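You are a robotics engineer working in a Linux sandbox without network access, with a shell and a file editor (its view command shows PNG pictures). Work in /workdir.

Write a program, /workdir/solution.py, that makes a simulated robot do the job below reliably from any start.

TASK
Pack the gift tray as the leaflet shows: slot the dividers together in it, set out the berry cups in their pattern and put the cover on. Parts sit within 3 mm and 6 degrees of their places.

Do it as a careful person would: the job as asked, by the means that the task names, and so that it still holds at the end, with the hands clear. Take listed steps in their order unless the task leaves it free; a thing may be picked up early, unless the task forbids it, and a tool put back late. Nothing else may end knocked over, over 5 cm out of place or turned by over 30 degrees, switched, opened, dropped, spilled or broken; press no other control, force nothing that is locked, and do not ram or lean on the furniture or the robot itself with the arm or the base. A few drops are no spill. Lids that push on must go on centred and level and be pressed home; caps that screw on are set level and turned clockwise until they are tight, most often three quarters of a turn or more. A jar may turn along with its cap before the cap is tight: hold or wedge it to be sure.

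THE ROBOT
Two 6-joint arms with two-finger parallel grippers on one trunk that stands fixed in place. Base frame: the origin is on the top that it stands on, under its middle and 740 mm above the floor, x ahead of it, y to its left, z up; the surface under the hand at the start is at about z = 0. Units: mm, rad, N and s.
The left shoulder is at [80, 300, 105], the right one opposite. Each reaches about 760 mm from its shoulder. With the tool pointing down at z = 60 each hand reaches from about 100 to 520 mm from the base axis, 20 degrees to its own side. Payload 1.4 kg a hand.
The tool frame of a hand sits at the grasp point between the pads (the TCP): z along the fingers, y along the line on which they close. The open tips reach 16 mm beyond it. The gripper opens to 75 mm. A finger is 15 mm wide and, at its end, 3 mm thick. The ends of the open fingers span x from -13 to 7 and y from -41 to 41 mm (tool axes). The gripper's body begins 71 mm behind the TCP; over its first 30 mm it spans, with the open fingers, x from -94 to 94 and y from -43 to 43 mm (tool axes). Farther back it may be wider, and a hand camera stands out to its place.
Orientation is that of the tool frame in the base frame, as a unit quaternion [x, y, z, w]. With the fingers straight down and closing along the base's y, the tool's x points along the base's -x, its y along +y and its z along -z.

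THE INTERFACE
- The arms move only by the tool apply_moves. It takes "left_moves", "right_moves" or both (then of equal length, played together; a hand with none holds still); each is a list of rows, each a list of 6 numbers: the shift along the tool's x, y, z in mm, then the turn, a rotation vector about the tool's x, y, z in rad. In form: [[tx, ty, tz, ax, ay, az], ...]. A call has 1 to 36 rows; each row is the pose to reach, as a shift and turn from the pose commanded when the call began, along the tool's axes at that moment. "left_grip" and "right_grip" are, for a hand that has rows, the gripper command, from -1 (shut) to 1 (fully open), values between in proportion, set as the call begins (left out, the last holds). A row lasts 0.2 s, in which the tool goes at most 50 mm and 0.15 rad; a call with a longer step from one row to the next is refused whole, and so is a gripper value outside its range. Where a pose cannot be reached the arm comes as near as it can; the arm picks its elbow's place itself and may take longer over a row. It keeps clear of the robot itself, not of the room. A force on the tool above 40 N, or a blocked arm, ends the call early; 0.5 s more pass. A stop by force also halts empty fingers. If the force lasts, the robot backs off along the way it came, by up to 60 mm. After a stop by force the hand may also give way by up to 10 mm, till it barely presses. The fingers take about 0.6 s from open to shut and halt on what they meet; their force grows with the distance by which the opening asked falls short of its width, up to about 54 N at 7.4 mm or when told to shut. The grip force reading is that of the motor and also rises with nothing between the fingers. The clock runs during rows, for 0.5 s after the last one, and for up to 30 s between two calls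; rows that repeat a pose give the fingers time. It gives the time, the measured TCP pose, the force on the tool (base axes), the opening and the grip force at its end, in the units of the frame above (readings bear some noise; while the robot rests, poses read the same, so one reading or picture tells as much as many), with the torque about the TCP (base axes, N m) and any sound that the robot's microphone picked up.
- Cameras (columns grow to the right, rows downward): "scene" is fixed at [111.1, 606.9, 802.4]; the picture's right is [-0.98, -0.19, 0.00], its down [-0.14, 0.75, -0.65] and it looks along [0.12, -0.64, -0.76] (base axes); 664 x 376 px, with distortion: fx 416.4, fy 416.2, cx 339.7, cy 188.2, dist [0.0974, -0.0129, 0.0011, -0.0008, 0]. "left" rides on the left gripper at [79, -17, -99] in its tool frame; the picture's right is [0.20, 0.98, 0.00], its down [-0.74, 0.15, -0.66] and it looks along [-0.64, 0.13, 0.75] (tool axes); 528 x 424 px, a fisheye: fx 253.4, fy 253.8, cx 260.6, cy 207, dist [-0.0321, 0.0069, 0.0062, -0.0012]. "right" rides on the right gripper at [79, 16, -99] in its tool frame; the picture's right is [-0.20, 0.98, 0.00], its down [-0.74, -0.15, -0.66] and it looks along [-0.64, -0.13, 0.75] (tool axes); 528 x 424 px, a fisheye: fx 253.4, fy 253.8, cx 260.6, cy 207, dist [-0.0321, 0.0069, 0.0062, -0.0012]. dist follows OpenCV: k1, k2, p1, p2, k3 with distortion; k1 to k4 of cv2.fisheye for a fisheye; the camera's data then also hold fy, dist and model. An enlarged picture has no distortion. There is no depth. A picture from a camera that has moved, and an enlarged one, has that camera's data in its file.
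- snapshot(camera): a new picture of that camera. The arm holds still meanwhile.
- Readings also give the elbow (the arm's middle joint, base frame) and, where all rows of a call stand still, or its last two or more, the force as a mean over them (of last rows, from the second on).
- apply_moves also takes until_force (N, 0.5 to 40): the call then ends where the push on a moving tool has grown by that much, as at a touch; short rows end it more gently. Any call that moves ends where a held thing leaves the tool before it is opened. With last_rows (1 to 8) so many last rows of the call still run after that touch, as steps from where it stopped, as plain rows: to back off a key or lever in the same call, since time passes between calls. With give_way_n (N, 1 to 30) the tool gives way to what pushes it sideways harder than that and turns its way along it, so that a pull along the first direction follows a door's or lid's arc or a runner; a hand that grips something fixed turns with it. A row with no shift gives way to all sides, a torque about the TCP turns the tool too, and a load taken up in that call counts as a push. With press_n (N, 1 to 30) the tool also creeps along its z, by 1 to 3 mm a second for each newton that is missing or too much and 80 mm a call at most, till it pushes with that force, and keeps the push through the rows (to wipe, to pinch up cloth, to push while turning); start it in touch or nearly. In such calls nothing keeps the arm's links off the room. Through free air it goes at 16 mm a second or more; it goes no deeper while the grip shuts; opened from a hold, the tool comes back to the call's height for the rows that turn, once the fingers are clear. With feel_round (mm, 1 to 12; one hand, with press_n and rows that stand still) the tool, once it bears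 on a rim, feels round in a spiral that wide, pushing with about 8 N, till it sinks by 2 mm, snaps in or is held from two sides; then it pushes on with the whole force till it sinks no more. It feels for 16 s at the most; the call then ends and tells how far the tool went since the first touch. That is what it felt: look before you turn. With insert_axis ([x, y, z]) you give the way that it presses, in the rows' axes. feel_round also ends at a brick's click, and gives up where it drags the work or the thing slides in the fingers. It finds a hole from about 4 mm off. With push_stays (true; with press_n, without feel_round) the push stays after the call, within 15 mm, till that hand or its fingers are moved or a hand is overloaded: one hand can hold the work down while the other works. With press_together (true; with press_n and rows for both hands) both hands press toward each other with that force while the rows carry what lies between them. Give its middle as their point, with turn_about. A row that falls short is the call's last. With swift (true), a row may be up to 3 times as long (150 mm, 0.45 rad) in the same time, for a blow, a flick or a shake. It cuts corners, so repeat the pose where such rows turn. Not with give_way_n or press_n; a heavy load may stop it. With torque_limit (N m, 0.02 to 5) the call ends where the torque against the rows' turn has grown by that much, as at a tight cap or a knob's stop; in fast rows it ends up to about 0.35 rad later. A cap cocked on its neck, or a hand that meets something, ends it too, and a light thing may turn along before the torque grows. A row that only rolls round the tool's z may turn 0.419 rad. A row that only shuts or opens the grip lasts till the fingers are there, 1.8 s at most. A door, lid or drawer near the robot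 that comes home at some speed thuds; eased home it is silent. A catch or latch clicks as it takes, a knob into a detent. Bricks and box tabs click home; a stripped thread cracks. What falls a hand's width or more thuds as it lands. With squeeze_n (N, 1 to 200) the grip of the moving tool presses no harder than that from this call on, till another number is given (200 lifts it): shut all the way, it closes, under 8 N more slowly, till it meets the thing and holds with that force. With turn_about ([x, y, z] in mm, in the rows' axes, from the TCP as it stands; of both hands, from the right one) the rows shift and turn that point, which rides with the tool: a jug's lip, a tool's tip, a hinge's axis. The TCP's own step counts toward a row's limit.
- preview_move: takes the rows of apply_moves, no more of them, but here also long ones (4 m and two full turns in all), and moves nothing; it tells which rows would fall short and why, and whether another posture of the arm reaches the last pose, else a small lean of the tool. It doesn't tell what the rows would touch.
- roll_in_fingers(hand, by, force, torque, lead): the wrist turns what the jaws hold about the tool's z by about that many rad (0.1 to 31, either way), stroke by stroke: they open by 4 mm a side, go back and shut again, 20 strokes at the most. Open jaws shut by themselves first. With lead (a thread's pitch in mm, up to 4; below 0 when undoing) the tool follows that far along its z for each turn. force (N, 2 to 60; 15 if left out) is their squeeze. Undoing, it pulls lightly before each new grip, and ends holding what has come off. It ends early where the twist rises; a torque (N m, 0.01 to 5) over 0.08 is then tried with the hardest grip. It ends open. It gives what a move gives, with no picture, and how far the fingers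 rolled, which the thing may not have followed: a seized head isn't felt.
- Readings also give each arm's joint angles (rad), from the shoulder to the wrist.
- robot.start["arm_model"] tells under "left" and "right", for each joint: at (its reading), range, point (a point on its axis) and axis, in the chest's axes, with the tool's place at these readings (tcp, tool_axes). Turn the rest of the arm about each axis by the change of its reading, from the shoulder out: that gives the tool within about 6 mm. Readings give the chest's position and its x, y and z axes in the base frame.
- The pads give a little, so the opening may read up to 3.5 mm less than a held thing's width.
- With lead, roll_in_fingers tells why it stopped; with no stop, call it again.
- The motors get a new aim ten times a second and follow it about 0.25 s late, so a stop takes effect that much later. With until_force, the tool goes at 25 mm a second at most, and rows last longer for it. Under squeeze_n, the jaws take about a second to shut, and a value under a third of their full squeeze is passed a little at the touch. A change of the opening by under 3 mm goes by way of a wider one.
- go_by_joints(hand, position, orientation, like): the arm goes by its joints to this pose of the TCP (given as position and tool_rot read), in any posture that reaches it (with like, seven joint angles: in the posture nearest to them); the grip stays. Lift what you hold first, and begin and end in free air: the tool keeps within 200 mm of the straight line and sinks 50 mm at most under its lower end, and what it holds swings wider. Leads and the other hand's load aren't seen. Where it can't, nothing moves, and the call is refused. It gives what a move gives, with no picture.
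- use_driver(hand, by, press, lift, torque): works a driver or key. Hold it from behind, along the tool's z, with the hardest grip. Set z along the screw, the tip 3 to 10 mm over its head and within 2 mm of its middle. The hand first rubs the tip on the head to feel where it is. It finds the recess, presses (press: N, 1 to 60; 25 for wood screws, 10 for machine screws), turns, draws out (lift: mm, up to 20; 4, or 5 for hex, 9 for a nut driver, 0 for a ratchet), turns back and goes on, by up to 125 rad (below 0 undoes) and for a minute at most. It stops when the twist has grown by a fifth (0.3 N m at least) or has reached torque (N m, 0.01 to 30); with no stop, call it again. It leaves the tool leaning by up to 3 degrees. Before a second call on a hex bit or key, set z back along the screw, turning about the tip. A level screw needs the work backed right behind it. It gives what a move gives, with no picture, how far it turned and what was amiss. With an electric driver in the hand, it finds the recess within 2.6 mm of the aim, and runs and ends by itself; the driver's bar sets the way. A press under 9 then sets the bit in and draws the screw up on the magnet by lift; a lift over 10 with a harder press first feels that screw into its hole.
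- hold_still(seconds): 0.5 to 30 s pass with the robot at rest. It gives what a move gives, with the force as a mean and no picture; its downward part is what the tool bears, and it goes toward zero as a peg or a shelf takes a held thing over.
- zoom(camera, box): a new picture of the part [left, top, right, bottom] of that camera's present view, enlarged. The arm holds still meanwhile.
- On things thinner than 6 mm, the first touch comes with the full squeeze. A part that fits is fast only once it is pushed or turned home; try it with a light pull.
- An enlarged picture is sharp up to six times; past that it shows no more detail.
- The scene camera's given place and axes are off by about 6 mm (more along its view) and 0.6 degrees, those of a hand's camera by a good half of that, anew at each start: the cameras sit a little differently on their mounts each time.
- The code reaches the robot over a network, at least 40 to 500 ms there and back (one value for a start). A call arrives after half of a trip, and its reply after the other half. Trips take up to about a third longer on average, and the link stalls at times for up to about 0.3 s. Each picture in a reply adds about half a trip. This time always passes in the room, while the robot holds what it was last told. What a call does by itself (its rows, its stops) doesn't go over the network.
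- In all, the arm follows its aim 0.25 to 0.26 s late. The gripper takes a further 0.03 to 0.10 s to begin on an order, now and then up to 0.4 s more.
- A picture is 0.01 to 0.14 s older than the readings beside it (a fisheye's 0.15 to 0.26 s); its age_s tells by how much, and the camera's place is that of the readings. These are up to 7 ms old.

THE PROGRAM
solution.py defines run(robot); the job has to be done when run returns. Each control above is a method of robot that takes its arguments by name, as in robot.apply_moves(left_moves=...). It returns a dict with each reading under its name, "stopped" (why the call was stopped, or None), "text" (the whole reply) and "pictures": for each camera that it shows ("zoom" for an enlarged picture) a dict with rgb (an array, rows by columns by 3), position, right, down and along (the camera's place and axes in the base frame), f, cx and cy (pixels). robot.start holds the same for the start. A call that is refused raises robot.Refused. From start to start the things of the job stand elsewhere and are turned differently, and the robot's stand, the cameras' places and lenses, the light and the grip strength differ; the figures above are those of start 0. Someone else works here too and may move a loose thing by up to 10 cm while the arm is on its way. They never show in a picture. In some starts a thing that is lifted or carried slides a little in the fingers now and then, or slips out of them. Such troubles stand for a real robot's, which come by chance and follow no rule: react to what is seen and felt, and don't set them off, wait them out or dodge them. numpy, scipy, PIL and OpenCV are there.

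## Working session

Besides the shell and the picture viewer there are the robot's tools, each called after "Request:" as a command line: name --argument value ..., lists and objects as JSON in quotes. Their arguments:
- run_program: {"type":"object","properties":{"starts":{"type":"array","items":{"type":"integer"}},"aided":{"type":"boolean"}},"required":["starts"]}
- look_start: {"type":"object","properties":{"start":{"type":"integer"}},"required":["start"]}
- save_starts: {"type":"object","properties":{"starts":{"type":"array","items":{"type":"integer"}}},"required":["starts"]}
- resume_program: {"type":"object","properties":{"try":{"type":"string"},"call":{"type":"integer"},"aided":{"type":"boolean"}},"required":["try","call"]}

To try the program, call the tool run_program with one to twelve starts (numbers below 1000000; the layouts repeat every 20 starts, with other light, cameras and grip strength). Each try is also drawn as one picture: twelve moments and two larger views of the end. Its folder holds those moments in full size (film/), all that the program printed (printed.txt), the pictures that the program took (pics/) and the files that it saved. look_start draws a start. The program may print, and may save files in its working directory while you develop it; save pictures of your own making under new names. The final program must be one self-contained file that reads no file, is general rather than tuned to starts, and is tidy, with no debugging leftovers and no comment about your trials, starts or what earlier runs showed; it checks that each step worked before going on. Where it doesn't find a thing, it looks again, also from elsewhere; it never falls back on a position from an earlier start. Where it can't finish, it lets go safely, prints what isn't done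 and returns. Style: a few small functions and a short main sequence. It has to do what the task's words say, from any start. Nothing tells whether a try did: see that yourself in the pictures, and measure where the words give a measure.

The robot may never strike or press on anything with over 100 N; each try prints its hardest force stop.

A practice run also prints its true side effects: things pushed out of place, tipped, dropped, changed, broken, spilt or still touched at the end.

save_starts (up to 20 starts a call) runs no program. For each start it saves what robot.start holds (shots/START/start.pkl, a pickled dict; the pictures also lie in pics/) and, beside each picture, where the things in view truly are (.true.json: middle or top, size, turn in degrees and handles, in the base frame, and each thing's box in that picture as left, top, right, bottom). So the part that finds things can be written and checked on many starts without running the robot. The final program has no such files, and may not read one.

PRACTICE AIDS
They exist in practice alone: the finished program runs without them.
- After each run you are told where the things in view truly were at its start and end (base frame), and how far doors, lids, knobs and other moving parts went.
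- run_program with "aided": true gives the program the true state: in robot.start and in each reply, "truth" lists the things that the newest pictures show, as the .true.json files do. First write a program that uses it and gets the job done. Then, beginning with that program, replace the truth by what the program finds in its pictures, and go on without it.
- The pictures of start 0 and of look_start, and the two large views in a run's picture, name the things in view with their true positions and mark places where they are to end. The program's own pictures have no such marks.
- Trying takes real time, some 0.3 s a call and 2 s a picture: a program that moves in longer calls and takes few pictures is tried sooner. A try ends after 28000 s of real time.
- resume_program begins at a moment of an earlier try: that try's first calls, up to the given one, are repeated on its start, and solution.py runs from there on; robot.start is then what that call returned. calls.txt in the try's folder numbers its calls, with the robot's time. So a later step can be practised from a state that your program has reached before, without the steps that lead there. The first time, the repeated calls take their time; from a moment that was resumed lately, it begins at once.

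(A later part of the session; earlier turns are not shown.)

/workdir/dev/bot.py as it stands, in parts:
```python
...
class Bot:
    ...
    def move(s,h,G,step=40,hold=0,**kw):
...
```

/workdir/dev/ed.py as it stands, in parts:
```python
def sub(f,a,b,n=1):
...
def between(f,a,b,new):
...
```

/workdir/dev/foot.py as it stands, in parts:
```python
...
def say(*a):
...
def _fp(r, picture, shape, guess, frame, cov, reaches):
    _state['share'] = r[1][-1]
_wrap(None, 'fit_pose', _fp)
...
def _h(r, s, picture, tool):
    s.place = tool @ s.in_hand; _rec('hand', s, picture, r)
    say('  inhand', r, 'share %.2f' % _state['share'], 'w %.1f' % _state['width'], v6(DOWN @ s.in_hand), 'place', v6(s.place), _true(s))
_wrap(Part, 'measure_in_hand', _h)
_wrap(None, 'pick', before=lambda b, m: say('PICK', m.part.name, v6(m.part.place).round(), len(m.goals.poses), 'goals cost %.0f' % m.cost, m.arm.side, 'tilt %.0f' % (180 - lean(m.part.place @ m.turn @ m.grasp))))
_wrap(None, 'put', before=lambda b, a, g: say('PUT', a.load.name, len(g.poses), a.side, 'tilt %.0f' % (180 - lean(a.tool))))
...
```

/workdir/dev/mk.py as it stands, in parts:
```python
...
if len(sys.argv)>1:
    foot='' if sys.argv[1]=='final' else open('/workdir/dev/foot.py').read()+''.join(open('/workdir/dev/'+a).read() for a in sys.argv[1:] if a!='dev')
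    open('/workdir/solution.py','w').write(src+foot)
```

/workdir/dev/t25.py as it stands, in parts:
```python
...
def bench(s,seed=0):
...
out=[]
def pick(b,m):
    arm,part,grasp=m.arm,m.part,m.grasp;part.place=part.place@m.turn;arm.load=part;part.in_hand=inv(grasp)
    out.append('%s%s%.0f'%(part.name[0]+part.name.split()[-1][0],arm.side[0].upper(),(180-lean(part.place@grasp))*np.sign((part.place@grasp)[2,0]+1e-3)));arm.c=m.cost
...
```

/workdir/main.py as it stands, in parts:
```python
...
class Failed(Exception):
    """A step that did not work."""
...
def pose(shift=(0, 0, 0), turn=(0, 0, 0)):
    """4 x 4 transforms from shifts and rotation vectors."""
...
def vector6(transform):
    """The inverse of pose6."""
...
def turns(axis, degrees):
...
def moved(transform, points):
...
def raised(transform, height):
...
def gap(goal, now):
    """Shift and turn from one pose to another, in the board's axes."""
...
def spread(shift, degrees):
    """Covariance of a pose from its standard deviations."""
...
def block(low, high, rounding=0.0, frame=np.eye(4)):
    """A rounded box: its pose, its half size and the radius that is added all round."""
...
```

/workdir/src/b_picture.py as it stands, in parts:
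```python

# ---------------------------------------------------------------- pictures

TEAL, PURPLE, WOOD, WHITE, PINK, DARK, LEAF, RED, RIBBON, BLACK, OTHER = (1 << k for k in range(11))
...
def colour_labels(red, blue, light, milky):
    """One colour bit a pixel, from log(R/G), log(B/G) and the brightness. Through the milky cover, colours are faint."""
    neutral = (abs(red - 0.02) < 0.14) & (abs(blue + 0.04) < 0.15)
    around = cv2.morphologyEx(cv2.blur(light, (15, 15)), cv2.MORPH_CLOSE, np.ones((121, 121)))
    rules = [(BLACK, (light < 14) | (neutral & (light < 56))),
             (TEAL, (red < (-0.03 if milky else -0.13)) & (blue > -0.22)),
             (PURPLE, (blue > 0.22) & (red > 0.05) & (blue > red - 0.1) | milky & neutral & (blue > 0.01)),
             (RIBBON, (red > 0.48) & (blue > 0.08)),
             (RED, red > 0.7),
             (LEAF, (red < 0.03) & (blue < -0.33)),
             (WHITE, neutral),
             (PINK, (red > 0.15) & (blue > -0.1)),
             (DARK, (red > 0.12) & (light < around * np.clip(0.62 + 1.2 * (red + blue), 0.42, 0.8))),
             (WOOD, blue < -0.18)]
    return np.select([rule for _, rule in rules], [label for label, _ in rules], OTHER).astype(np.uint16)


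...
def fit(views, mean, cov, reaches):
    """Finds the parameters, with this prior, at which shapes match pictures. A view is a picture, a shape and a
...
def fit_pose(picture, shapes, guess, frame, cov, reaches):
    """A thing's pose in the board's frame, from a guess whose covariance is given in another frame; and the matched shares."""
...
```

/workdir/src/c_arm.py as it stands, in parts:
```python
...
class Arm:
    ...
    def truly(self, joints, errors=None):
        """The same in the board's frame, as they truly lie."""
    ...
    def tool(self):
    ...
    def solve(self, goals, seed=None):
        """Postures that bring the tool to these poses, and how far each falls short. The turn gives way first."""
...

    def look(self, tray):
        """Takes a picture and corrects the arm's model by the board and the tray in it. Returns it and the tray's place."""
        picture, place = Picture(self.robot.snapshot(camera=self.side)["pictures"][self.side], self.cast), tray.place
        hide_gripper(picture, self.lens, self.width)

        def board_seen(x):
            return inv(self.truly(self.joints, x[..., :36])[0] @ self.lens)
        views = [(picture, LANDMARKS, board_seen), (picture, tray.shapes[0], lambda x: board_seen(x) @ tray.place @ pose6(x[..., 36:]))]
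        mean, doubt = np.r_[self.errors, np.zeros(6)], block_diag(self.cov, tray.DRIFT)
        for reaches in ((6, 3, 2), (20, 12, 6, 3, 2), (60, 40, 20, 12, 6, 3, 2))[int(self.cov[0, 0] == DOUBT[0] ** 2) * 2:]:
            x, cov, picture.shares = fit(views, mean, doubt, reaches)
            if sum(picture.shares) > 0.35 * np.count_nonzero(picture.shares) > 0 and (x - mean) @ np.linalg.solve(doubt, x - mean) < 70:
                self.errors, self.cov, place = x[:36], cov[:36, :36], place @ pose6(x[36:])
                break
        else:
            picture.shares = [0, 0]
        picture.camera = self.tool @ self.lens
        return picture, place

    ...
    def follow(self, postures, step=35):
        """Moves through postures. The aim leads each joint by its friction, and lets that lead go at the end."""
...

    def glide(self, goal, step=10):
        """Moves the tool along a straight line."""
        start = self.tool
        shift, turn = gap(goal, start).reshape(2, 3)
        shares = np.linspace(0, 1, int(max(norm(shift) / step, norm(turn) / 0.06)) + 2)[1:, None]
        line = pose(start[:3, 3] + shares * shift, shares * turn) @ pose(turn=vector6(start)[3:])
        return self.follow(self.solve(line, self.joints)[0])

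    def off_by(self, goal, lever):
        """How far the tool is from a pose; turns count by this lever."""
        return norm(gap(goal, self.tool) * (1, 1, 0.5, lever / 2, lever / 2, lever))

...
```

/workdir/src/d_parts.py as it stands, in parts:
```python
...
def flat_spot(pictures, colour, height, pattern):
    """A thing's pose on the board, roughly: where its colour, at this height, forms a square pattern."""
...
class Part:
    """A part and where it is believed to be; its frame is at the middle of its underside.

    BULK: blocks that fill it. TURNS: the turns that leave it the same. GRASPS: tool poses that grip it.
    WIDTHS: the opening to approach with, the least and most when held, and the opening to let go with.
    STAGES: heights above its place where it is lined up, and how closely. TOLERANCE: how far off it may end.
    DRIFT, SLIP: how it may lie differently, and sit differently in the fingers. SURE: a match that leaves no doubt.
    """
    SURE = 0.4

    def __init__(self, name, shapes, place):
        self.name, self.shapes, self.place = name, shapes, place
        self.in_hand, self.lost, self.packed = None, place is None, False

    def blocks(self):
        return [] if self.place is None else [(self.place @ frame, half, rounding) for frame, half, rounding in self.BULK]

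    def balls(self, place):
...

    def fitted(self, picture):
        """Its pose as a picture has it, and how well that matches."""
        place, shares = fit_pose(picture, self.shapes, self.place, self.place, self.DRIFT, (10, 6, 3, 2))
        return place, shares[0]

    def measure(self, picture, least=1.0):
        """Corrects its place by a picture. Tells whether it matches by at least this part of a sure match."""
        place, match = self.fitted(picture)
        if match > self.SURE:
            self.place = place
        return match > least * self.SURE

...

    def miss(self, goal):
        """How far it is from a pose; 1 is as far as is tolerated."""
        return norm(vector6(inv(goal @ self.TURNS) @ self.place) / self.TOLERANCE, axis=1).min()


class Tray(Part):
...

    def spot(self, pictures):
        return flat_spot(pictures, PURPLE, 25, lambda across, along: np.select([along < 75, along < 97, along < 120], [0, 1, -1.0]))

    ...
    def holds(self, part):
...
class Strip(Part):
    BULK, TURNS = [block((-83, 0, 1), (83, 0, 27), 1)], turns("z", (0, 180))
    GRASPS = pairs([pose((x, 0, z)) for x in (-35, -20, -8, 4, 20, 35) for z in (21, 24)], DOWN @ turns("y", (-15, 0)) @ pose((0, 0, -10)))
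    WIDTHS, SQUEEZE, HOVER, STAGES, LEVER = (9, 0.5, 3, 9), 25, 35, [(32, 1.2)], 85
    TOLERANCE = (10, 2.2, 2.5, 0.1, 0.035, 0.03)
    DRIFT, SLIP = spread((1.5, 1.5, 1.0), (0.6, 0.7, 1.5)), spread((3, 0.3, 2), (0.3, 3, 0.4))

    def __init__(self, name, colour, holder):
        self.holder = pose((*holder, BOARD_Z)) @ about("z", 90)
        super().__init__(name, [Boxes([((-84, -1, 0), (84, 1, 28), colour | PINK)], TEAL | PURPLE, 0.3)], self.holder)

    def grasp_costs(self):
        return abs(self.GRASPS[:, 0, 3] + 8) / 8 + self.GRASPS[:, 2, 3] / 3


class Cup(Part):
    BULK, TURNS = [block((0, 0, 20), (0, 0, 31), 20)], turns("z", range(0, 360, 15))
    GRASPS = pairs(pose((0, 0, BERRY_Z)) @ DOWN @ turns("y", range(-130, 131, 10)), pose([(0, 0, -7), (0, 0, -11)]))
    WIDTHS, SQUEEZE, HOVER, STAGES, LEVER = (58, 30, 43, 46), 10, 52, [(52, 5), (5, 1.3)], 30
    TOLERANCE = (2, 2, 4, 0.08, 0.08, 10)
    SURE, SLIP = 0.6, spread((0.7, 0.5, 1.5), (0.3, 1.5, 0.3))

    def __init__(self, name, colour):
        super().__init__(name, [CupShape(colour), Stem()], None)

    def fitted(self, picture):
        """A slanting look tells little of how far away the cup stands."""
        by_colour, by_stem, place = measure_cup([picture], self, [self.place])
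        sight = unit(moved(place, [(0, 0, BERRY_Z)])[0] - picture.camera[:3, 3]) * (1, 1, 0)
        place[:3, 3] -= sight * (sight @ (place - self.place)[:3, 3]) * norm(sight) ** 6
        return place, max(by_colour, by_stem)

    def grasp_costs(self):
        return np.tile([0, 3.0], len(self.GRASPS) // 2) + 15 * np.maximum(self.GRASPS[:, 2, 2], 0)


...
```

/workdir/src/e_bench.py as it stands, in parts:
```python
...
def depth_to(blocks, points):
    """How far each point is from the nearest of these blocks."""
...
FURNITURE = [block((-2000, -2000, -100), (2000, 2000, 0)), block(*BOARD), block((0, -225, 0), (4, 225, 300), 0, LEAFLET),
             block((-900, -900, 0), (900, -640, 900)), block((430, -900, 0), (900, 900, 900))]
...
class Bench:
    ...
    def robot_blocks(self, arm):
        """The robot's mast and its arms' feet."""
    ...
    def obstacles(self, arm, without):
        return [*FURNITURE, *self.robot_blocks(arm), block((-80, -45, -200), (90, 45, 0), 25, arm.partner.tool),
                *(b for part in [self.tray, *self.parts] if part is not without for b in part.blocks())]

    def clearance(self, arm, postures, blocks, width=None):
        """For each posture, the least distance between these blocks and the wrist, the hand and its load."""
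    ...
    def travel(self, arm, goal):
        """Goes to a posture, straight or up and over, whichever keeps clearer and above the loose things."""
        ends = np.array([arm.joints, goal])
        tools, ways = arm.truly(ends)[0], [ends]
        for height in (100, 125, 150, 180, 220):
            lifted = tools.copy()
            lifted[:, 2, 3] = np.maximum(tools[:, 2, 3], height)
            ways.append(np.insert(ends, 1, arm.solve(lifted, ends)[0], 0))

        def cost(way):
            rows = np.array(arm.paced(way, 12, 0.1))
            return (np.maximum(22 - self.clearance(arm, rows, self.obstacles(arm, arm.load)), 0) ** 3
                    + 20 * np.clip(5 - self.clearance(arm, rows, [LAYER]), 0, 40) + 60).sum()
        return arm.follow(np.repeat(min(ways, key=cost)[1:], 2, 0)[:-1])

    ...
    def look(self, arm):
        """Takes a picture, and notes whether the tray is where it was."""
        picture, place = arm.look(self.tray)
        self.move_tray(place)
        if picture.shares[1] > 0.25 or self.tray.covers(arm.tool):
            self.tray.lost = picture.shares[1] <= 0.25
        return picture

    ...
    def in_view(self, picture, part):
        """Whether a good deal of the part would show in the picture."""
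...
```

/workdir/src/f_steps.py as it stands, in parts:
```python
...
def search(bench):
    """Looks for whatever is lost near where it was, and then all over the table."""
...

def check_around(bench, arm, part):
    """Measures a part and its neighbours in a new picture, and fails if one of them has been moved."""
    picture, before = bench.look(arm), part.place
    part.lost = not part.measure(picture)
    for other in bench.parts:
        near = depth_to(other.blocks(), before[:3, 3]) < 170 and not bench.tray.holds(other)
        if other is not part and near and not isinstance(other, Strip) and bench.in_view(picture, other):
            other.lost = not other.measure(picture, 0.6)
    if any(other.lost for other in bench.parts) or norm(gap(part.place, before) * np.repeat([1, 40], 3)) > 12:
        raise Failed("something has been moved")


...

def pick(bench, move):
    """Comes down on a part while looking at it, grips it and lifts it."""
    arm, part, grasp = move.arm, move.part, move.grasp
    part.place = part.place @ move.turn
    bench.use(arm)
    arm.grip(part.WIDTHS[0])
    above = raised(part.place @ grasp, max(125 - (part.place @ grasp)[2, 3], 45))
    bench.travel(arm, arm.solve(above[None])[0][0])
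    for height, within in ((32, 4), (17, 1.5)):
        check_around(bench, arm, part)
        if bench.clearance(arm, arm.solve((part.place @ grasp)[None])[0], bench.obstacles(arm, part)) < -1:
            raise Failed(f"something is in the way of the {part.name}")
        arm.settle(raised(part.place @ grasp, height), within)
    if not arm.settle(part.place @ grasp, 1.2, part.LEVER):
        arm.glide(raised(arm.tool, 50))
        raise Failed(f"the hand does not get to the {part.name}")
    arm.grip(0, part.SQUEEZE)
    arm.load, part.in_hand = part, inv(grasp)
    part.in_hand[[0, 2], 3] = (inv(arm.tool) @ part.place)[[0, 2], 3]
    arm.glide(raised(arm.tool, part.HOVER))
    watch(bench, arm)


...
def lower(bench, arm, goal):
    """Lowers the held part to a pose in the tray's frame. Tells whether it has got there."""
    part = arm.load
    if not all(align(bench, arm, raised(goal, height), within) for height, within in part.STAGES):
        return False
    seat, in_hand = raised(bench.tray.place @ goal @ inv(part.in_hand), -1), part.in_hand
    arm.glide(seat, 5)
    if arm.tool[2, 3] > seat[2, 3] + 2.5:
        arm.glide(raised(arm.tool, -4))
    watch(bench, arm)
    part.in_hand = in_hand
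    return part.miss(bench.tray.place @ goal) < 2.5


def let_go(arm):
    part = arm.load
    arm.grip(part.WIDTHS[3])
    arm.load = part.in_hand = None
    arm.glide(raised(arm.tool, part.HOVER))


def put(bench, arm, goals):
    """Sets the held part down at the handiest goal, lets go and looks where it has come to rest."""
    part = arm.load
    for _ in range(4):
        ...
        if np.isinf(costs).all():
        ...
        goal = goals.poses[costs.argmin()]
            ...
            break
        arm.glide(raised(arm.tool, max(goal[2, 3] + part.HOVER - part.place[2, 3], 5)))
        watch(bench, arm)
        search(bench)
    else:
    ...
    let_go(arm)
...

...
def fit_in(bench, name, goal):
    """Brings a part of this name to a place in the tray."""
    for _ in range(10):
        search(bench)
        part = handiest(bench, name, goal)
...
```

```bash
cd /workdir/dev; cat > e1.py <<'E'
from ed import *
sub('b_picture.py','''             (PURPLE, (blue > 0.22) & (red > 0.05) & (blue > red - 0.1) | milky & neutral & (blue > 0.01)),''',
'''             (PURPLE, (blue > 0.22) & (red > 0.05) & (blue > red - 0.1) | milky & (blue > 0.01) & (red < 0.15)),''')
sub('c_arm.py','''    def look(self, tray):''','''    def look(self, tray, milky):''')
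sub('c_arm.py','''["pictures"][self.side], self.cast), tray.place''','''["pictures"][self.side], self.cast, milky), tray.place''')
sub('c_arm.py','''            x, cov, picture.shares = fit(views, mean, doubt, reaches)
''','''            x, cov, shares = fit(views, mean, doubt, reaches)
            picture.shares = np.multiply(shares, 1.8 if milky else 1)
''')
between('c_arm.py','    def glide(','    def off_by','''    def glide(self, goal, step=10, sway=None):
        """Moves the tool along a straight line, or in a zigzag that sways by this shift to either side of it."""
        start = self.tool
        shift, turn = gap(goal, start).reshape(2, 3)
        shares = np.linspace(0, 1, int(max(norm(shift) / step, norm(turn) / 0.06)) + 2)[1:, None]
        line = pose(start[:3, 3] + shares * shift, shares * turn) @ pose(turn=vector6(start)[3:])
        if np.any(sway):
            line[:-1, :3, 3] += np.outer((-1) ** np.arange(len(line) - 1), sway)
            line = np.repeat(line, 2, 0)
        return self.follow(self.solve(line, self.joints)[0])

''')
between('d_parts.py','    def measure(self, picture, least','    def miss(','''    def measure(self, picture, least=None):
        """Corrects its place by a picture. Tells whether the match is sure, or at least as good as asked."""
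        place, match = self.fitted(picture)
        if match > self.SURE:
            self.place = place
        return match > (least or self.SURE)

    def measure_in_hand(self, picture, tool):
        """Corrects how it sits in the fingers."""
        pads = tool @ pose((0, 0, 8))
        for k, slip in enumerate([np.eye(4), *self.SLIDES]):
            guess = pads @ slip @ inv(pads) @ tool @ self.in_hand
            place, shares = fit_pose(picture, self.shapes, guess, pads, self.SLIP, (20, 10, 6, 3, 2))
            if max(shares) > (0.6 if k else 0.35):
                self.in_hand = inv(tool) @ place
            if max(shares) > 0.6:
                break
        self.place = tool @ self.in_hand

''')
sub('d_parts.py','''    DRIFT, SLIP: how it may lie differently, and sit differently in the fingers. SURE: a match that leaves no doubt.
    """
    SURE = 0.4
''','''    DRIFT, SLIP, SLIDES: how it may lie differently, sit differently in the fingers, and slide far in them.
    SURE: a match that leaves no doubt. SWAY: how far it is rocked lengthwise as it goes in.
    """
    SURE, SWAY, SLIDES = 0.4, 0.0, [pose((0, 0, 10)), *turns("y", (-15, 15, -35, 35))]
''')
sub('d_parts.py','''    TOLERANCE = (10, 2.2, 2.5, 0.1, 0.035, 0.03)
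''','''    TOLERANCE, SWAY = (10, 2.2, 2.5, 0.1, 0.035, 0.03), 2.0
''')
sub('d_parts.py','SURE, SLIP = 0.6, spread((0.7, 0.5, 1.5), (0.3, 1.5, 0.3))','SURE, SLIP, SLIDES = 0.6, spread((0.7, 0.3, 1.5), (2.5, 0.7, 0.3)), []')
sub('d_parts.py','''    def spot(self, pictures):
        place = flat_spot(pictures, RIBBON''','''    def fitted(self, picture):
        """It may also lie aslant on other things."""
        place, match = super().fitted(picture)
        if match < 0.7:
            aslant, shares = fit_pose(picture, self.shapes, self.place, self.place, spread(20, 10), (40, 20, 10, 6, 3, 2))
            if shares[0] > match + 0.1:
                return aslant, shares[0]
        return place, match

    def spot(self, pictures):
        place = flat_spot(pictures, RIBBON''')
sub('e_bench.py','''        return [*FURNITURE, *self.robot_blocks(arm), block((-80, -45, -200), (90, 45, 0), 25, arm.partner.tool),
                *(b for part in [self.tray, *self.parts] if part is not without for b in part.blocks())]''',
'''        return [*FURNITURE, *self.robot_blocks(arm), *(b for part in [self.tray, *self.parts] if part is not without for b in part.blocks())]''')
sub('e_bench.py','''        tools, ways = arm.truly(ends)[0], [ends]
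''','''        tools, ways = arm.truly(ends)[0], [ends]
        blocks = [*self.obstacles(arm, arm.load), block((-80, -45, -200), (90, 45, 0), 25, arm.partner.tool)]
''')
sub('e_bench.py','self.clearance(arm, rows, self.obstacles(arm, arm.load)), 0) ** 3','self.clearance(arm, rows, blocks), 0) ** 3')
sub('e_bench.py','picture, place = arm.look(self.tray)','picture, place = arm.look(self.tray, all(part.packed or isinstance(part, Cover) for part in self.parts))')
between('f_steps.py','def check_around','# ------','''def check_around(bench, arm, part, wary):
    """Measures a part, and if wary its neighbours, in a new picture. Fails if one of them has been moved."""
    picture, before = bench.look(arm), part.place
    part.lost = not part.measure(picture)
    for other in bench.parts if wary else []:
        near = depth_to(other.blocks(), before[:3, 3]) < 170 and not bench.tray.holds(other)
        if other is not part and near and not isinstance(other, Strip) and bench.in_view(picture, other):
            other.lost = not other.measure(picture, 0.18)
    if any(other.lost for other in bench.parts) or norm(gap(part.place, before) * np.repeat([1, 40], 3)) > 12:
        raise Failed("something has been moved")


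''')
sub('f_steps.py','def pick(bench, move):','def pick(bench, move, wary):')
sub('f_steps.py','check_around(bench, arm, part)\n','check_around(bench, arm, part, wary)\n')
between('f_steps.py','    seat, in_hand = raised(','def let_go','''    seat = bench.tray.place @ goal @ inv(part.in_hand)
    for depth in (1, 5, 14):
        if not arm.glide(raised(seat, -depth), 2.5, part.SWAY * part.place[:3, 0]) or arm.tool[2, 3] < seat[2, 3] + 1 + depth / 2:
            break
    if depth > 1:
        arm.glide(arm.tool)
    part.place = arm.tool @ part.in_hand
    return part.miss(bench.tray.place @ goal) < 2.5


''')
sub('f_steps.py','''part.HOVER - part.place[2, 3], 5)))
''','''part.HOVER - part.place[2, 3], 5)), 4, part.SWAY * part.place[:3, 0])
''')
sub('f_steps.py','''    for _ in range(10):
        search(bench)''','''    wary = True
    for _ in range(10):
        search(bench)''')
sub('f_steps.py','''            pick(bench, move)
            put(bench, move.arm, move.goals)
        except Failed:
''','''            pick(bench, move, wary)
            put(bench, move.arm, move.goals)
        except Failed:
            wary = False
''')
sub('dev/foot.py','before=lambda b, m: say','before=lambda b, m, w: say')
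sub('dev/foot.py',"_state['share'] = r[1][-1]","_state['share'] = r[1][-1]; _state['shares'] = r[1]")
sub('dev/foot.py',"say('  inhand', r, 'share %.2f' % _state['share']","say('  inhand', 'share', np.round(_state['shares'], 2)")
sub('dev/t25.py','def pick(b,m):','def pick(b,m,w):')
E
python e1.py; python mk.py dev; OMP_NUM_THREADS=1 python t25.py 1 2 8 12
```

```text
 1 14 gdL0 gdL0 wdL0 wdL0 dcL10 wcL0 wcL0 wcL-10 wcR-20 pcL-20 pcL20 pcR-20 pcR10 ccL-15 9s
 2 16 gdL0 gdL0 wdL0 wdL-15 dcR-20 wcL0 wcL-10 wcR-10 wcL12>10(-143,45,lean 100) wcL40>50(-165,-45,lean 10) wcL0 pcL10 pcR10 pcR-10 pcR0 ccL-15 18s
 8 17 gdL0 gdL0 wdL0 wdL0 dcL-10 wcL0 wcR-20 wcR-18>10(-93,-235,lean 100) wcL40>50(-30,-180,lean 10) wcL0 wcR-30>50(15,-225,lean 20) wcR-10 pcL-10 pcR-20 pcR-10 FAIL no hand can reach the pink cup ccL-15 20s
12 16 gdL0 gdL0 wdL0 wdL-15 dcL0 wcR-20 wcR-20 wcR0 wcR18>10(-40,-161,lean 100) wcR40>50(-30,-180,lean 10) wcR-10 pcL0 pcL0 pcR-10 pcR0 ccL-15 15s
```

Request:
run_program --starts '[20,2,3,4,9,10,12,13,16,17]' --aided true

```text
start 20: the program ran to its end; ended at 247 s after 107 calls; force stops 0; side effects: none; picture: runs/019_start20/film.png
truly, at the start (base frame, mm): divider strip middle [215.0, 235.0, 26.0], turned -90.0 degrees; divider strip middle [260.0, 235.0, 26.0], turned -90.0 degrees; divider strip middle [430.0, -20.0, 26.0], turned -90.0 degrees; divider strip middle [475.0, -20.0, 26.0], turned -90.0 degrees; berry cup middle [355.0, -273.0, 37.0], turned -34.0 degrees; berry cup middle [420.0, -167.0, 37.0], turned -131.0 degrees; berry cup middle [156.0, -227.0, 25.0], turned -162.0 degrees; berry cup middle [201.0, -410.0, 25.0], turned -115.0 degrees; berry cup middle [491.0, -286.0, 37.0], turned -167.0 degrees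; berry cup middle [138.0, -69.0, 25.0], turned -30.0 degrees; berry cup middle [310.0, -185.0, 37.0], turned 172.0 degrees; berry cup middle [377.0, -408.0, 25.0], turned -124.0 degrees; berry cup middle [430.0, -262.0, 37.0], turned 99.0 degrees; gift cover middle [400.0, 235.0, 56.0], turned -90.0 degrees; gift tray parts board middle [340.0, -20.0, 12.0], turned -90.0 degrees; gift tray middle [290.0, -20.0, 29.0], turned -90.0 degrees
truly, at the end (base frame, mm): divider strip middle [263.0, -23.0, 31.0], turned -90.0 degrees; divider strip middle [320.0, -23.0, 31.0], turned -90.0 degrees; divider strip middle [292.0, 6.0, 31.0], turned 180.0 degrees; divider strip middle [475.0, -20.0, 26.0], turned -90.0 degrees; berry cup middle [355.0, -273.0, 37.0], turned -34.0 degrees; berry cup middle [420.0, -167.0, 37.0], turned -131.0 degrees; berry cup middle [156.0, -227.0, 25.0], turned -162.0 degrees; berry cup middle [201.0, -410.0, 25.0], turned -115.0 degrees; berry cup middle [491.0, -286.0, 37.0], turned -167.0 degrees; berry cup middle [138.0, -69.0, 25.0], turned -30.0 degrees; berry cup middle [310.0, -185.0, 37.0], turned 172.0 degrees; berry cup middle [377.0, -408.0, 25.0], turned -124.0 degrees; berry cup middle [430.0, -262.0, 37.0], turned 99.0 degrees; gift cover middle [400.0, 235.0, 56.0], turned -90.0 degrees
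Not done: white dividers, berry cups, cover (no hand can reach the white divider).

start 2: the program ran to its end; ended at 446 s after 185 calls; force stops 0; side effects: none; picture: runs/019_start2/film.png
truly, at the start (base frame, mm): divider strip middle [215.0, 335.0, 26.0], turned -90.0 degrees; divider strip middle [260.0, 335.0, 26.0], turned -90.0 degrees; divider strip middle [430.0, 80.0, 26.0], turned -90.0 degrees; divider strip middle [475.0, 80.0, 26.0], turned -90.0 degrees; berry cup middle [308.0, -169.0, 37.0], turned -108.0 degrees; berry cup middle [422.0, -228.0, 37.0], turned 22.0 degrees; berry cup middle [130.0, 9.0, 25.0], turned -17.0 degrees; berry cup middle [258.0, -249.0, 37.0], turned -17.0 degrees; berry cup middle [129.0, 220.0, 19.0], turned -97.0 degrees; berry cup middle [416.0, -312.0, 25.0], turned 126.0 degrees; berry cup middle [134.0, -117.0, 25.0], turned -71.0 degrees; berry cup middle [460.0, -67.0, 37.0], turned -77.0 degrees; berry cup middle [215.0, -135.0, 37.0], turned -23.0 degrees; gift cover middle [400.0, 432.0, 56.0], turned 96.0 degrees; gift tray parts board middle [340.0, 80.0, 12.0], turned -90.0 degrees; gift tray middle [290.0, 80.0, 29.0], turned -90.0 degrees
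truly, at the end (base frame, mm): divider strip middle [261.0, 80.0, 31.0], turned 90.0 degrees; divider strip middle [318.0, 80.0, 31.0], turned 90.0 degrees; divider strip middle [290.0, 109.0, 31.0], turned 0.0 degrees; divider strip middle [290.0, 52.0, 31.0], turned -180.0 degrees; berry cup middle [308.0, -169.0, 37.0], turned -108.0 degrees; berry cup middle [422.0, -228.0, 37.0], turned 22.0 degrees; berry cup middle [130.0, 9.0, 25.0], turned -17.0 degrees; berry cup middle [258.0, -249.0, 37.0], turned -17.0 degrees; berry cup middle [129.0, 220.0, 19.0], turned -97.0 degrees; berry cup middle [416.0, -312.0, 25.0], turned 126.0 degrees; berry cup middle [134.0, -117.0, 25.0], turned -71.0 degrees; berry cup middle [460.0, -67.0, 37.0], turned -77.0 degrees; berry cup middle [215.0, -135.0, 37.0], turned -23.0 degrees; gift cover middle [400.0, 432.0, 56.0], turned 96.0 degrees; truffle middle [300.0, 788.0, 8.0], turned 126.0 degrees; gift tray middle [289.0, 80.0, 29.0], turned -90.0 degrees
Not done: berry cups, cover (the dark cup is not in its place).

start 3: the program ran to its end; ended at 968 s after 623 calls; force stops 0; side effects: none; picture: runs/019_start3/film.png
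truly, at the start (base frame, mm): divider strip middle [215.0, 35.0, 26.0], turned -90.0 degrees; divider strip middle [260.0, 35.0, 26.0], turned -90.0 degrees; divider strip middle [430.0, -220.0, 26.0], turned -90.0 degrees; divider strip middle [475.0, -220.0, 26.0], turned -90.0 degrees; berry cup middle [305.0, -513.0, 37.0], turned -11.0 degrees; berry cup middle [479.0, -398.0, 37.0], turned -110.0 degrees; berry cup middle [337.0, -581.0, 37.0], turned 120.0 degrees; berry cup middle [145.0, -512.0, 25.0], turned -71.0 degrees; berry cup middle [130.0, -181.0, 25.0], turned -157.0 degrees; berry cup middle [186.0, -608.0, 25.0], turned -57.0 degrees; berry cup middle [456.0, -643.0, 19.0], turned 138.0 degrees; berry cup middle [313.0, -420.0, 37.0], turned -134.0 degrees; berry cup middle [229.0, -503.0, 37.0], turned 24.0 degrees; gift cover middle [382.0, 131.0, 56.0], turned -3.0 degrees; truffle middle [300.0, 488.0, 8.0], turned 126.0 degrees; truffle middle [200.0, 483.0, 8.0], turned 36.0 degrees
truly, at the end (base frame, mm): divider strip middle [318.0, -221.0, 31.0], turned -90.0 degrees; divider strip middle [261.0, -220.0, 31.0], turned -90.0 degrees; divider strip middle [289.0, -192.0, 31.0], turned 0.0 degrees; divider strip middle [290.0, -249.0, 31.0], turned 0.0 degrees; berry cup middle [232.0, -164.0, 42.0], turned -121.0 degrees; berry cup middle [289.0, -277.0, 42.0], turned -154.0 degrees; berry cup middle [346.0, -277.0, 42.0], turned -150.0 degrees; berry cup middle [234.0, -220.0, 42.0], turned -11.0 degrees; berry cup middle [289.0, -221.0, 42.0], turned 97.0 degrees; berry cup middle [288.0, -163.0, 42.0], turned 79.0 degrees; berry cup middle [233.0, -277.0, 42.0], turned 13.0 degrees; berry cup middle [346.0, -221.0, 42.0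], turned -149.0 degrees; berry cup middle [346.0, -163.0, 42.0], turned 115.0 degrees; gift cover middle [290.0, -221.0, 61.0], turned 0.0 degrees; gift tray middle [289.0, -220.0, 29.0], turned -90.0 degrees; gift tray parts board middle [340.0, -220.0, 12.0], turned -90.0 degrees

start 4: the program ran to its end; ended at 288 s after 134 calls; force stops 0; side effects: none; picture: runs/019_start4/film.png
truly, at the start (base frame, mm): divider strip middle [215.0, 435.0, 26.0], turned -90.0 degrees; divider strip middle [260.0, 435.0, 26.0], turned -90.0 degrees; divider strip middle [430.0, 180.0, 26.0], turned -90.0 degrees; divider strip middle [475.0, 180.0, 26.0], turned -90.0 degrees; berry cup middle [463.0, -35.0, 37.0], turned -119.0 degrees; berry cup middle [145.0, 32.0, 25.0], turned -150.0 degrees; berry cup middle [135.0, 184.0, 25.0], turned -40.0 degrees; berry cup middle [286.0, -112.0, 37.0], turned -73.0 degrees; berry cup middle [142.0, -54.0, 25.0], turned -32.0 degrees; berry cup middle [217.0, -234.0, 21.0], turned 166.0 degrees; berry cup middle [314.0, -252.0, 19.0], turned -5.0 degrees; berry cup middle [382.0, -213.0, 25.0], turned -25.0 degrees; berry cup middle [214.0, -79.0, 37.0], turned 150.0 degrees; gift cover middle [400.0, 435.0, 56.0], turned -90.0 degrees; gift tray parts board middle [340.0, 180.0, 12.0], turned -90.0 degrees; gift tray middle [290.0, 180.0, 29.0], turned -90.0 degrees
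truly, at the end (base frame, mm): divider strip middle [270.0, 300.0, 26.0], turned 166.0 degrees; divider strip middle [318.0, 180.0, 31.0], turned 90.0 degrees; divider strip middle [430.0, 180.0, 26.0], turned -90.0 degrees; divider strip middle [475.0, 180.0, 26.0], turned -90.0 degrees; berry cup middle [463.0, -35.0, 37.0], turned -119.0 degrees; berry cup middle [145.0, 32.0, 25.0], turned -150.0 degrees; berry cup middle [286.0, -112.0, 37.0], turned -72.0 degrees; berry cup middle [142.0, -54.0, 25.0], turned -32.0 degrees; berry cup middle [217.0, -234.0, 21.0], turned 166.0 degrees; berry cup middle [314.0, -252.0, 19.0], turned -5.0 degrees; berry cup middle [382.0, -213.0, 25.0], turned -25.0 degrees; berry cup middle [214.0, -79.0, 37.0], turned 150.0 degrees; gift cover middle [400.0, 435.0, 56.0], turned -90.0 degrees; gift tray middle [290.0, 180.0, 29.0], turned -90.0 degrees; gift tray parts board middle [340.0, 180.0, 12.0], turned -90.0 degrees
Not done: gold dividers, white dividers, berry cups, cover (the gold divider was not found).

start 9: the program ran to its end; ended at 1032 s after 635 calls; force stops 0; side effects: none; picture: runs/019_start9/film.png
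truly, at the start (base frame, mm): divider strip middle [215.0, 385.0, 26.0], turned -90.0 degrees; divider strip middle [260.0, 385.0, 26.0], turned -90.0 degrees; divider strip middle [430.0, 130.0, 26.0], turned -90.0 degrees; divider strip middle [475.0, 130.0, 26.0], turned -90.0 degrees; berry cup middle [310.0, -266.0, 25.0], turned -85.0 degrees; berry cup middle [321.0, -81.0, 37.0], turned 58.0 degrees; berry cup middle [367.0, -194.0, 37.0], turned -103.0 degrees; berry cup middle [211.0, -54.0, 37.0], turned 66.0 degrees; berry cup middle [453.0, -122.0, 37.0], turned 177.0 degrees; berry cup middle [134.0, -165.0, 25.0], turned -113.0 degrees; berry cup middle [129.0, -69.0, 25.0], turned 130.0 degrees; berry cup middle [237.0, -195.0, 37.0], turned 28.0 degrees; berry cup middle [469.0, -22.0, 37.0], turned -67.0 degrees; gift cover middle [383.0, 456.0, 56.0], turned -94.0 degrees; gift tray parts board middle [340.0, 130.0, 12.0], turned -90.0 degrees; gift tray middle [290.0, 130.0, 29.0], turned -90.0 degrees
truly, at the end (base frame, mm): divider strip middle [319.0, 131.0, 31.0], turned 90.0 degrees; divider strip middle [262.0, 130.0, 31.0], turned 90.0 degrees; divider strip middle [290.0, 159.0, 31.0], turned 0.0 degrees; divider strip middle [290.0, 102.0, 31.0], turned -180.0 degrees; berry cup middle [232.0, 186.0, 42.0], turned -99.0 degrees; berry cup middle [346.0, 131.0, 42.0], turned -137.0 degrees; berry cup middle [347.0, 73.0, 42.0], turned -72.0 degrees; berry cup middle [290.0, 188.0, 42.0], turned -114.0 degrees; berry cup middle [289.0, 131.0, 42.0], turned -167.0 degrees; berry cup middle [233.0, 131.0, 42.0], turned -53.0 degrees; berry cup middle [347.0, 187.0, 42.0], turned -94.0 degrees; berry cup middle [290.0, 73.0, 42.0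], turned 43.0 degrees; berry cup middle [234.0, 74.0, 42.0], turned 32.0 degrees; gift cover middle [290.0, 130.0, 61.0], turned 180.0 degrees; gift tray middle [290.0, 130.0, 29.0], turned -90.0 degrees; gift tray parts board middle [340.0, 130.0, 12.0], turned -90.0 degrees

start 10: the program ran to its end; ended at 812 s after 490 calls; force stops 0; side effects: none; picture: runs/019_start10/film.png
truly, at the start (base frame, mm): divider strip middle [215.0, 235.0, 26.0], turned -90.0 degrees; divider strip middle [260.0, 235.0, 26.0], turned -90.0 degrees; divider strip middle [430.0, -20.0, 26.0], turned -90.0 degrees; divider strip middle [475.0, -20.0, 26.0], turned -90.0 degrees; berry cup middle [156.0, -385.0, 25.0], turned 121.0 degrees; berry cup middle [445.0, -225.0, 37.0], turned 153.0 degrees; berry cup middle [147.0, -162.0, 25.0], turned -79.0 degrees; berry cup middle [349.0, -332.0, 37.0], turned -26.0 degrees; berry cup middle [181.0, -268.0, 37.0], turned 98.0 degrees; berry cup middle [348.0, -209.0, 37.0], turned -99.0 degrees; berry cup middle [457.0, -371.0, 37.0], turned 18.0 degrees; berry cup middle [137.0, 34.0, 25.0], turned 127.0 degrees; berry cup middle [316.0, -451.0, 19.0], turned -40.0 degrees; gift cover middle [432.0, 302.0, 54.0], turned -91.0 degrees; gift tray parts board middle [340.0, -20.0, 12.0], turned -90.0 degrees; gift tray middle [290.0, -20.0, 29.0], turned -90.0 degrees
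truly, at the end (base frame, mm): divider strip middle [262.0, -21.0, 31.0], turned -90.0 degrees; divider strip middle [319.0, -21.0, 31.0], turned -90.0 degrees; divider strip middle [290.0, 7.0, 31.0], turned -180.0 degrees; divider strip middle [291.0, -50.0, 31.0], turned -180.0 degrees; berry cup middle [347.0, -77.0, 42.0], turned -14.0 degrees; berry cup middle [291.0, -78.0, 42.0], turned 168.0 degrees; berry cup middle [348.0, 36.0, 42.0], turned -50.0 degrees; berry cup middle [346.0, -21.0, 42.0], turned 34.0 degrees; berry cup middle [290.0, -22.0, 42.0], turned -149.0 degrees; berry cup middle [233.0, -22.0, 42.0], turned 111.0 degrees; berry cup middle [234.0, 37.0, 42.0], turned 63.0 degrees; berry cup middle [290.0, 35.0, 42.0], turned -23.0 degrees; berry cup middle [233.0, -78.0, 42.0], turned 105.0 degrees; gift cover middle [291.0, -21.0, 61.0], turned -180.0 degrees; gift tray middle [290.0, -21.0, 29.0], turned -90.0 degrees

start 12: the program ran to its end; ended at 501 s after 222 calls; force stops 0; side effects: none; picture: runs/019_start12/film.png
truly, at the start (base frame, mm): divider strip middle [215.0, 335.0, 26.0], turned -90.0 degrees; divider strip middle [260.0, 335.0, 26.0], turned -90.0 degrees; divider strip middle [430.0, 80.0, 26.0], turned -90.0 degrees; divider strip middle [475.0, 80.0, 26.0], turned -90.0 degrees; berry cup middle [462.0, -253.0, 37.0], turned -111.0 degrees; berry cup middle [317.0, -336.0, 25.0], turned -51.0 degrees; berry cup middle [153.0, -250.0, 25.0], turned -29.0 degrees; berry cup middle [152.0, -141.0, 25.0], turned -43.0 degrees; berry cup middle [123.0, 225.0, 19.0], turned 86.0 degrees; berry cup middle [147.0, -64.0, 25.0], turned 119.0 degrees; berry cup middle [431.0, -108.0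, 37.0], turned 68.0 degrees; berry cup middle [143.0, 76.0, 25.0], turned 33.0 degrees; berry cup middle [442.0, -320.0, 25.0], turned -179.0 degrees; gift cover middle [400.0, 335.0, 56.0], turned -90.0 degrees; gift tray parts board middle [340.0, 80.0, 12.0], turned -90.0 degrees; gift tray middle [290.0, 80.0, 29.0], turned -90.0 degrees
truly, at the end (base frame, mm): divider strip middle [261.0, 80.0, 31.0], turned 90.0 degrees; divider strip middle [318.0, 80.0, 31.0], turned 90.0 degrees; divider strip middle [290.0, 109.0, 31.0], turned 0.0 degrees; divider strip middle [290.0, 52.0, 31.0], turned 0.0 degrees; berry cup middle [462.0, -253.0, 37.0], turned -111.0 degrees; berry cup middle [317.0, -336.0, 25.0], turned -51.0 degrees; berry cup middle [153.0, -250.0, 25.0], turned -29.0 degrees; berry cup middle [152.0, -141.0, 25.0], turned -43.0 degrees; berry cup middle [123.0, 225.0, 19.0], turned 86.0 degrees; berry cup middle [147.0, -64.0, 25.0], turned 119.0 degrees; berry cup middle [431.0, -108.0, 37.0], turned 68.0 degrees; berry cup middle [143.0, 76.0, 25.0], turned 33.0 degrees; berry cup middle [442.0, -320.0, 25.0], turned -179.0 degrees; gift cover middle [400.0, 335.0, 56.0], turned -90.0 degrees; truffle middle [200.0, 783.0, 8.0], turned 36.0 degrees; truffle middle [300.0, 788.0, 8.0], turned 126.0 degrees
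Not done: berry cups, cover (the dark cup is not in its place).

start 13: the program ran to its end; ended at 1019 s after 654 calls; force stops 0; side effects: none; picture: runs/019_start13/film.png
truly, at the start (base frame, mm): divider strip middle [215.0, 335.0, 26.0], turned -90.0 degrees; divider strip middle [260.0, 335.0, 26.0], turned -90.0 degrees; divider strip middle [430.0, 80.0, 26.0], turned -90.0 degrees; divider strip middle [475.0, 80.0, 26.0], turned -90.0 degrees; berry cup middle [119.0, -77.0, 19.0], turned 54.0 degrees; berry cup middle [445.0, -315.0, 25.0], turned -101.0 degrees; berry cup middle [148.0, 14.0, 25.0], turned 99.0 degrees; berry cup middle [297.0, -158.0, 37.0], turned 146.0 degrees; berry cup middle [150.0, 169.0, 25.0], turned -37.0 degrees; berry cup middle [443.0, -250.0, 37.0], turned -11.0 degrees; berry cup middle [287.0, -246.0, 37.0], turned -52.0 degrees; berry cup middle [410.0, -58.0, 37.0], turned 158.0 degrees; berry cup middle [471.0, -122.0, 37.0], turned 166.0 degrees; gift cover middle [396.0, 290.0, 56.0], turned 89.0 degrees; gift tray parts board middle [340.0, 80.0, 12.0], turned -90.0 degrees; gift tray middle [290.0, 80.0, 29.0], turned -90.0 degrees
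truly, at the end (base frame, mm): divider strip middle [261.0, 80.0, 31.0], turned 90.0 degrees; divider strip middle [318.0, 80.0, 31.0], turned 90.0 degrees; divider strip middle [289.0, 108.0, 31.0], turned 0.0 degrees; divider strip middle [290.0, 51.0, 31.0], turned 180.0 degrees; berry cup middle [232.0, 23.0, 42.0], turned 130.0 degrees; berry cup middle [231.0, 79.0, 42.0], turned -40.0 degrees; berry cup middle [347.0, 136.0, 42.0], turned -51.0 degrees; berry cup middle [290.0, 138.0, 42.0], turned 161.0 degrees; berry cup middle [290.0, 79.0, 42.0], turned -157.0 degrees; berry cup middle [290.0, 25.0, 42.0], turned 123.0 degrees; berry cup middle [231.0, 137.0, 42.0], turned 8.0 degrees; berry cup middle [348.0, 81.0, 42.0], turned -94.0 degrees; berry cup middle [346.0, 24.0, 42.0], turned 16.0 degrees; gift cover middle [290.0, 80.0, 61.0], turned 90.0 degrees; truffle middle [200.0, 783.0, 8.0], turned 36.0 degrees; truffle middle [300.0, 788.0, 8.0], turned 126.0 degrees

start 16: the program ran to its end; ended at 188 s after 108 calls; force stops 0; side effects: none; picture: runs/019_start16/film.png
truly, at the start (base frame, mm): divider strip middle [215.0, 335.0, 26.0], turned -90.0 degrees; divider strip middle [260.0, 335.0, 26.0], turned -90.0 degrees; divider strip middle [430.0, 80.0, 26.0], turned -90.0 degrees; divider strip middle [475.0, 80.0, 26.0], turned -90.0 degrees; berry cup middle [133.0, -22.0, 25.0], turned -29.0 degrees; berry cup middle [448.0, -120.0, 37.0], turned -147.0 degrees; berry cup middle [278.0, -61.0, 37.0], turned 82.0 degrees; berry cup middle [397.0, -198.0, 37.0], turned -80.0 degrees; berry cup middle [155.0, -148.0, 25.0], turned -14.0 degrees; berry cup middle [345.0, -115.0, 37.0], turned -169.0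 degrees; berry cup middle [434.0, -348.0, 19.0], turned -177.0 degrees; berry cup middle [151.0, 169.0, 25.0], turned -78.0 degrees; berry cup middle [499.0, -213.0, 37.0], turned -32.0 degrees; gift cover middle [388.0, 386.0, 56.0], turned 178.0 degrees; gift tray parts board middle [340.0, 80.0, 12.0], turned -90.0 degrees; gift tray middle [290.0, 80.0, 29.0], turned -90.0 degrees
truly, at the end (base frame, mm): divider strip middle [215.0, 335.0, 26.0], turned -90.0 degrees; divider strip middle [262.0, 335.0, 38.0], turned -90.0 degrees; divider strip middle [430.0, 80.0, 26.0], turned -90.0 degrees; divider strip middle [475.0, 80.0, 26.0], turned -90.0 degrees; berry cup middle [133.0, -22.0, 25.0], turned -29.0 degrees; berry cup middle [448.0, -120.0, 37.0], turned -147.0 degrees; berry cup middle [278.0, -61.0, 37.0], turned 82.0 degrees; berry cup middle [397.0, -198.0, 37.0], turned -80.0 degrees; berry cup middle [155.0, -148.0, 25.0], turned -14.0 degrees; berry cup middle [345.0, -115.0, 37.0], turned -169.0 degrees; berry cup middle [434.0, -348.0, 19.0], turned -177.0 degrees; berry cup middle [151.0, 169.0, 25.0], turned -78.0 degrees; berry cup middle [499.0, -213.0, 37.0], turned -32.0 degrees; gift cover middle [388.0, 386.0, 56.0], turned 178.0 degrees; truffle middle [200.0, 783.0, 8.0], turned 36.0 degrees; gift tray middle [290.0, 80.0, 29.0], turned -90.0 degrees
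Not done: gold dividers, white dividers, berry cups, cover (the gold divider is not in its place).

start 17: the program ran to its end; ended at 926 s after 588 calls; force stops 0; side effects: none; picture: runs/019_start17/film.png
truly, at the start (base frame, mm): divider strip middle [215.0, 435.0, 26.0], turned -90.0 degrees; divider strip middle [260.0, 435.0, 26.0], turned -90.0 degrees; divider strip middle [430.0, 180.0, 26.0], turned -90.0 degrees; divider strip middle [475.0, 180.0, 26.0], turned -90.0 degrees; berry cup middle [149.0, 120.0, 25.0], turned 166.0 degrees; berry cup middle [404.0, -48.0, 37.0], turned 66.0 degrees; berry cup middle [157.0, -174.0, 25.0], turned 102.0 degrees; berry cup middle [310.0, -237.0, 19.0], turned 172.0 degrees; berry cup middle [472.0, -119.0, 37.0], turned 144.0 degrees; berry cup middle [317.0, -83.0, 37.0], turned -147.0 degrees; berry cup middle [469.0, -6.0, 37.0], turned -81.0 degrees; berry cup middle [157.0, -36.0, 25.0], turned -121.0 degrees; berry cup middle [263.0, 4.0, 37.0], turned -98.0 degrees; gift cover middle [392.0, 505.0, 56.0], turned -165.0 degrees; gift tray parts board middle [340.0, 180.0, 12.0], turned -90.0 degrees; gift tray middle [290.0, 180.0, 29.0], turned -90.0 degrees
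truly, at the end (base frame, mm): divider strip middle [262.0, 180.0, 31.0], turned 90.0 degrees; divider strip middle [319.0, 180.0, 31.0], turned 90.0 degrees; divider strip middle [290.0, 208.0, 31.0], turned -180.0 degrees; divider strip middle [290.0, 151.0, 31.0], turned 180.0 degrees; berry cup middle [348.0, 236.0, 42.0], turned 137.0 degrees; berry cup middle [233.0, 180.0, 42.0], turned -146.0 degrees; berry cup middle [346.0, 124.0, 42.0], turned 133.0 degrees; berry cup middle [289.0, 123.0, 42.0], turned -43.0 degrees; berry cup middle [291.0, 179.0, 42.0], turned -70.0 degrees; berry cup middle [346.0, 180.0, 42.0], turned 18.0 degrees; berry cup middle [234.0, 123.0, 42.0], turned -65.0 degrees; berry cup middle [289.0, 238.0, 42.0], turned -75.0 degrees; berry cup middle [233.0, 236.0, 42.0], turned 175.0 degrees; gift cover middle [290.0, 180.0, 61.0], turned -180.0 degrees; gift tray middle [290.0, 180.0, 29.0], turned -90.0 degrees; gift tray parts board middle [340.0, 180.0, 12.0], turned -90.0 degrees
```

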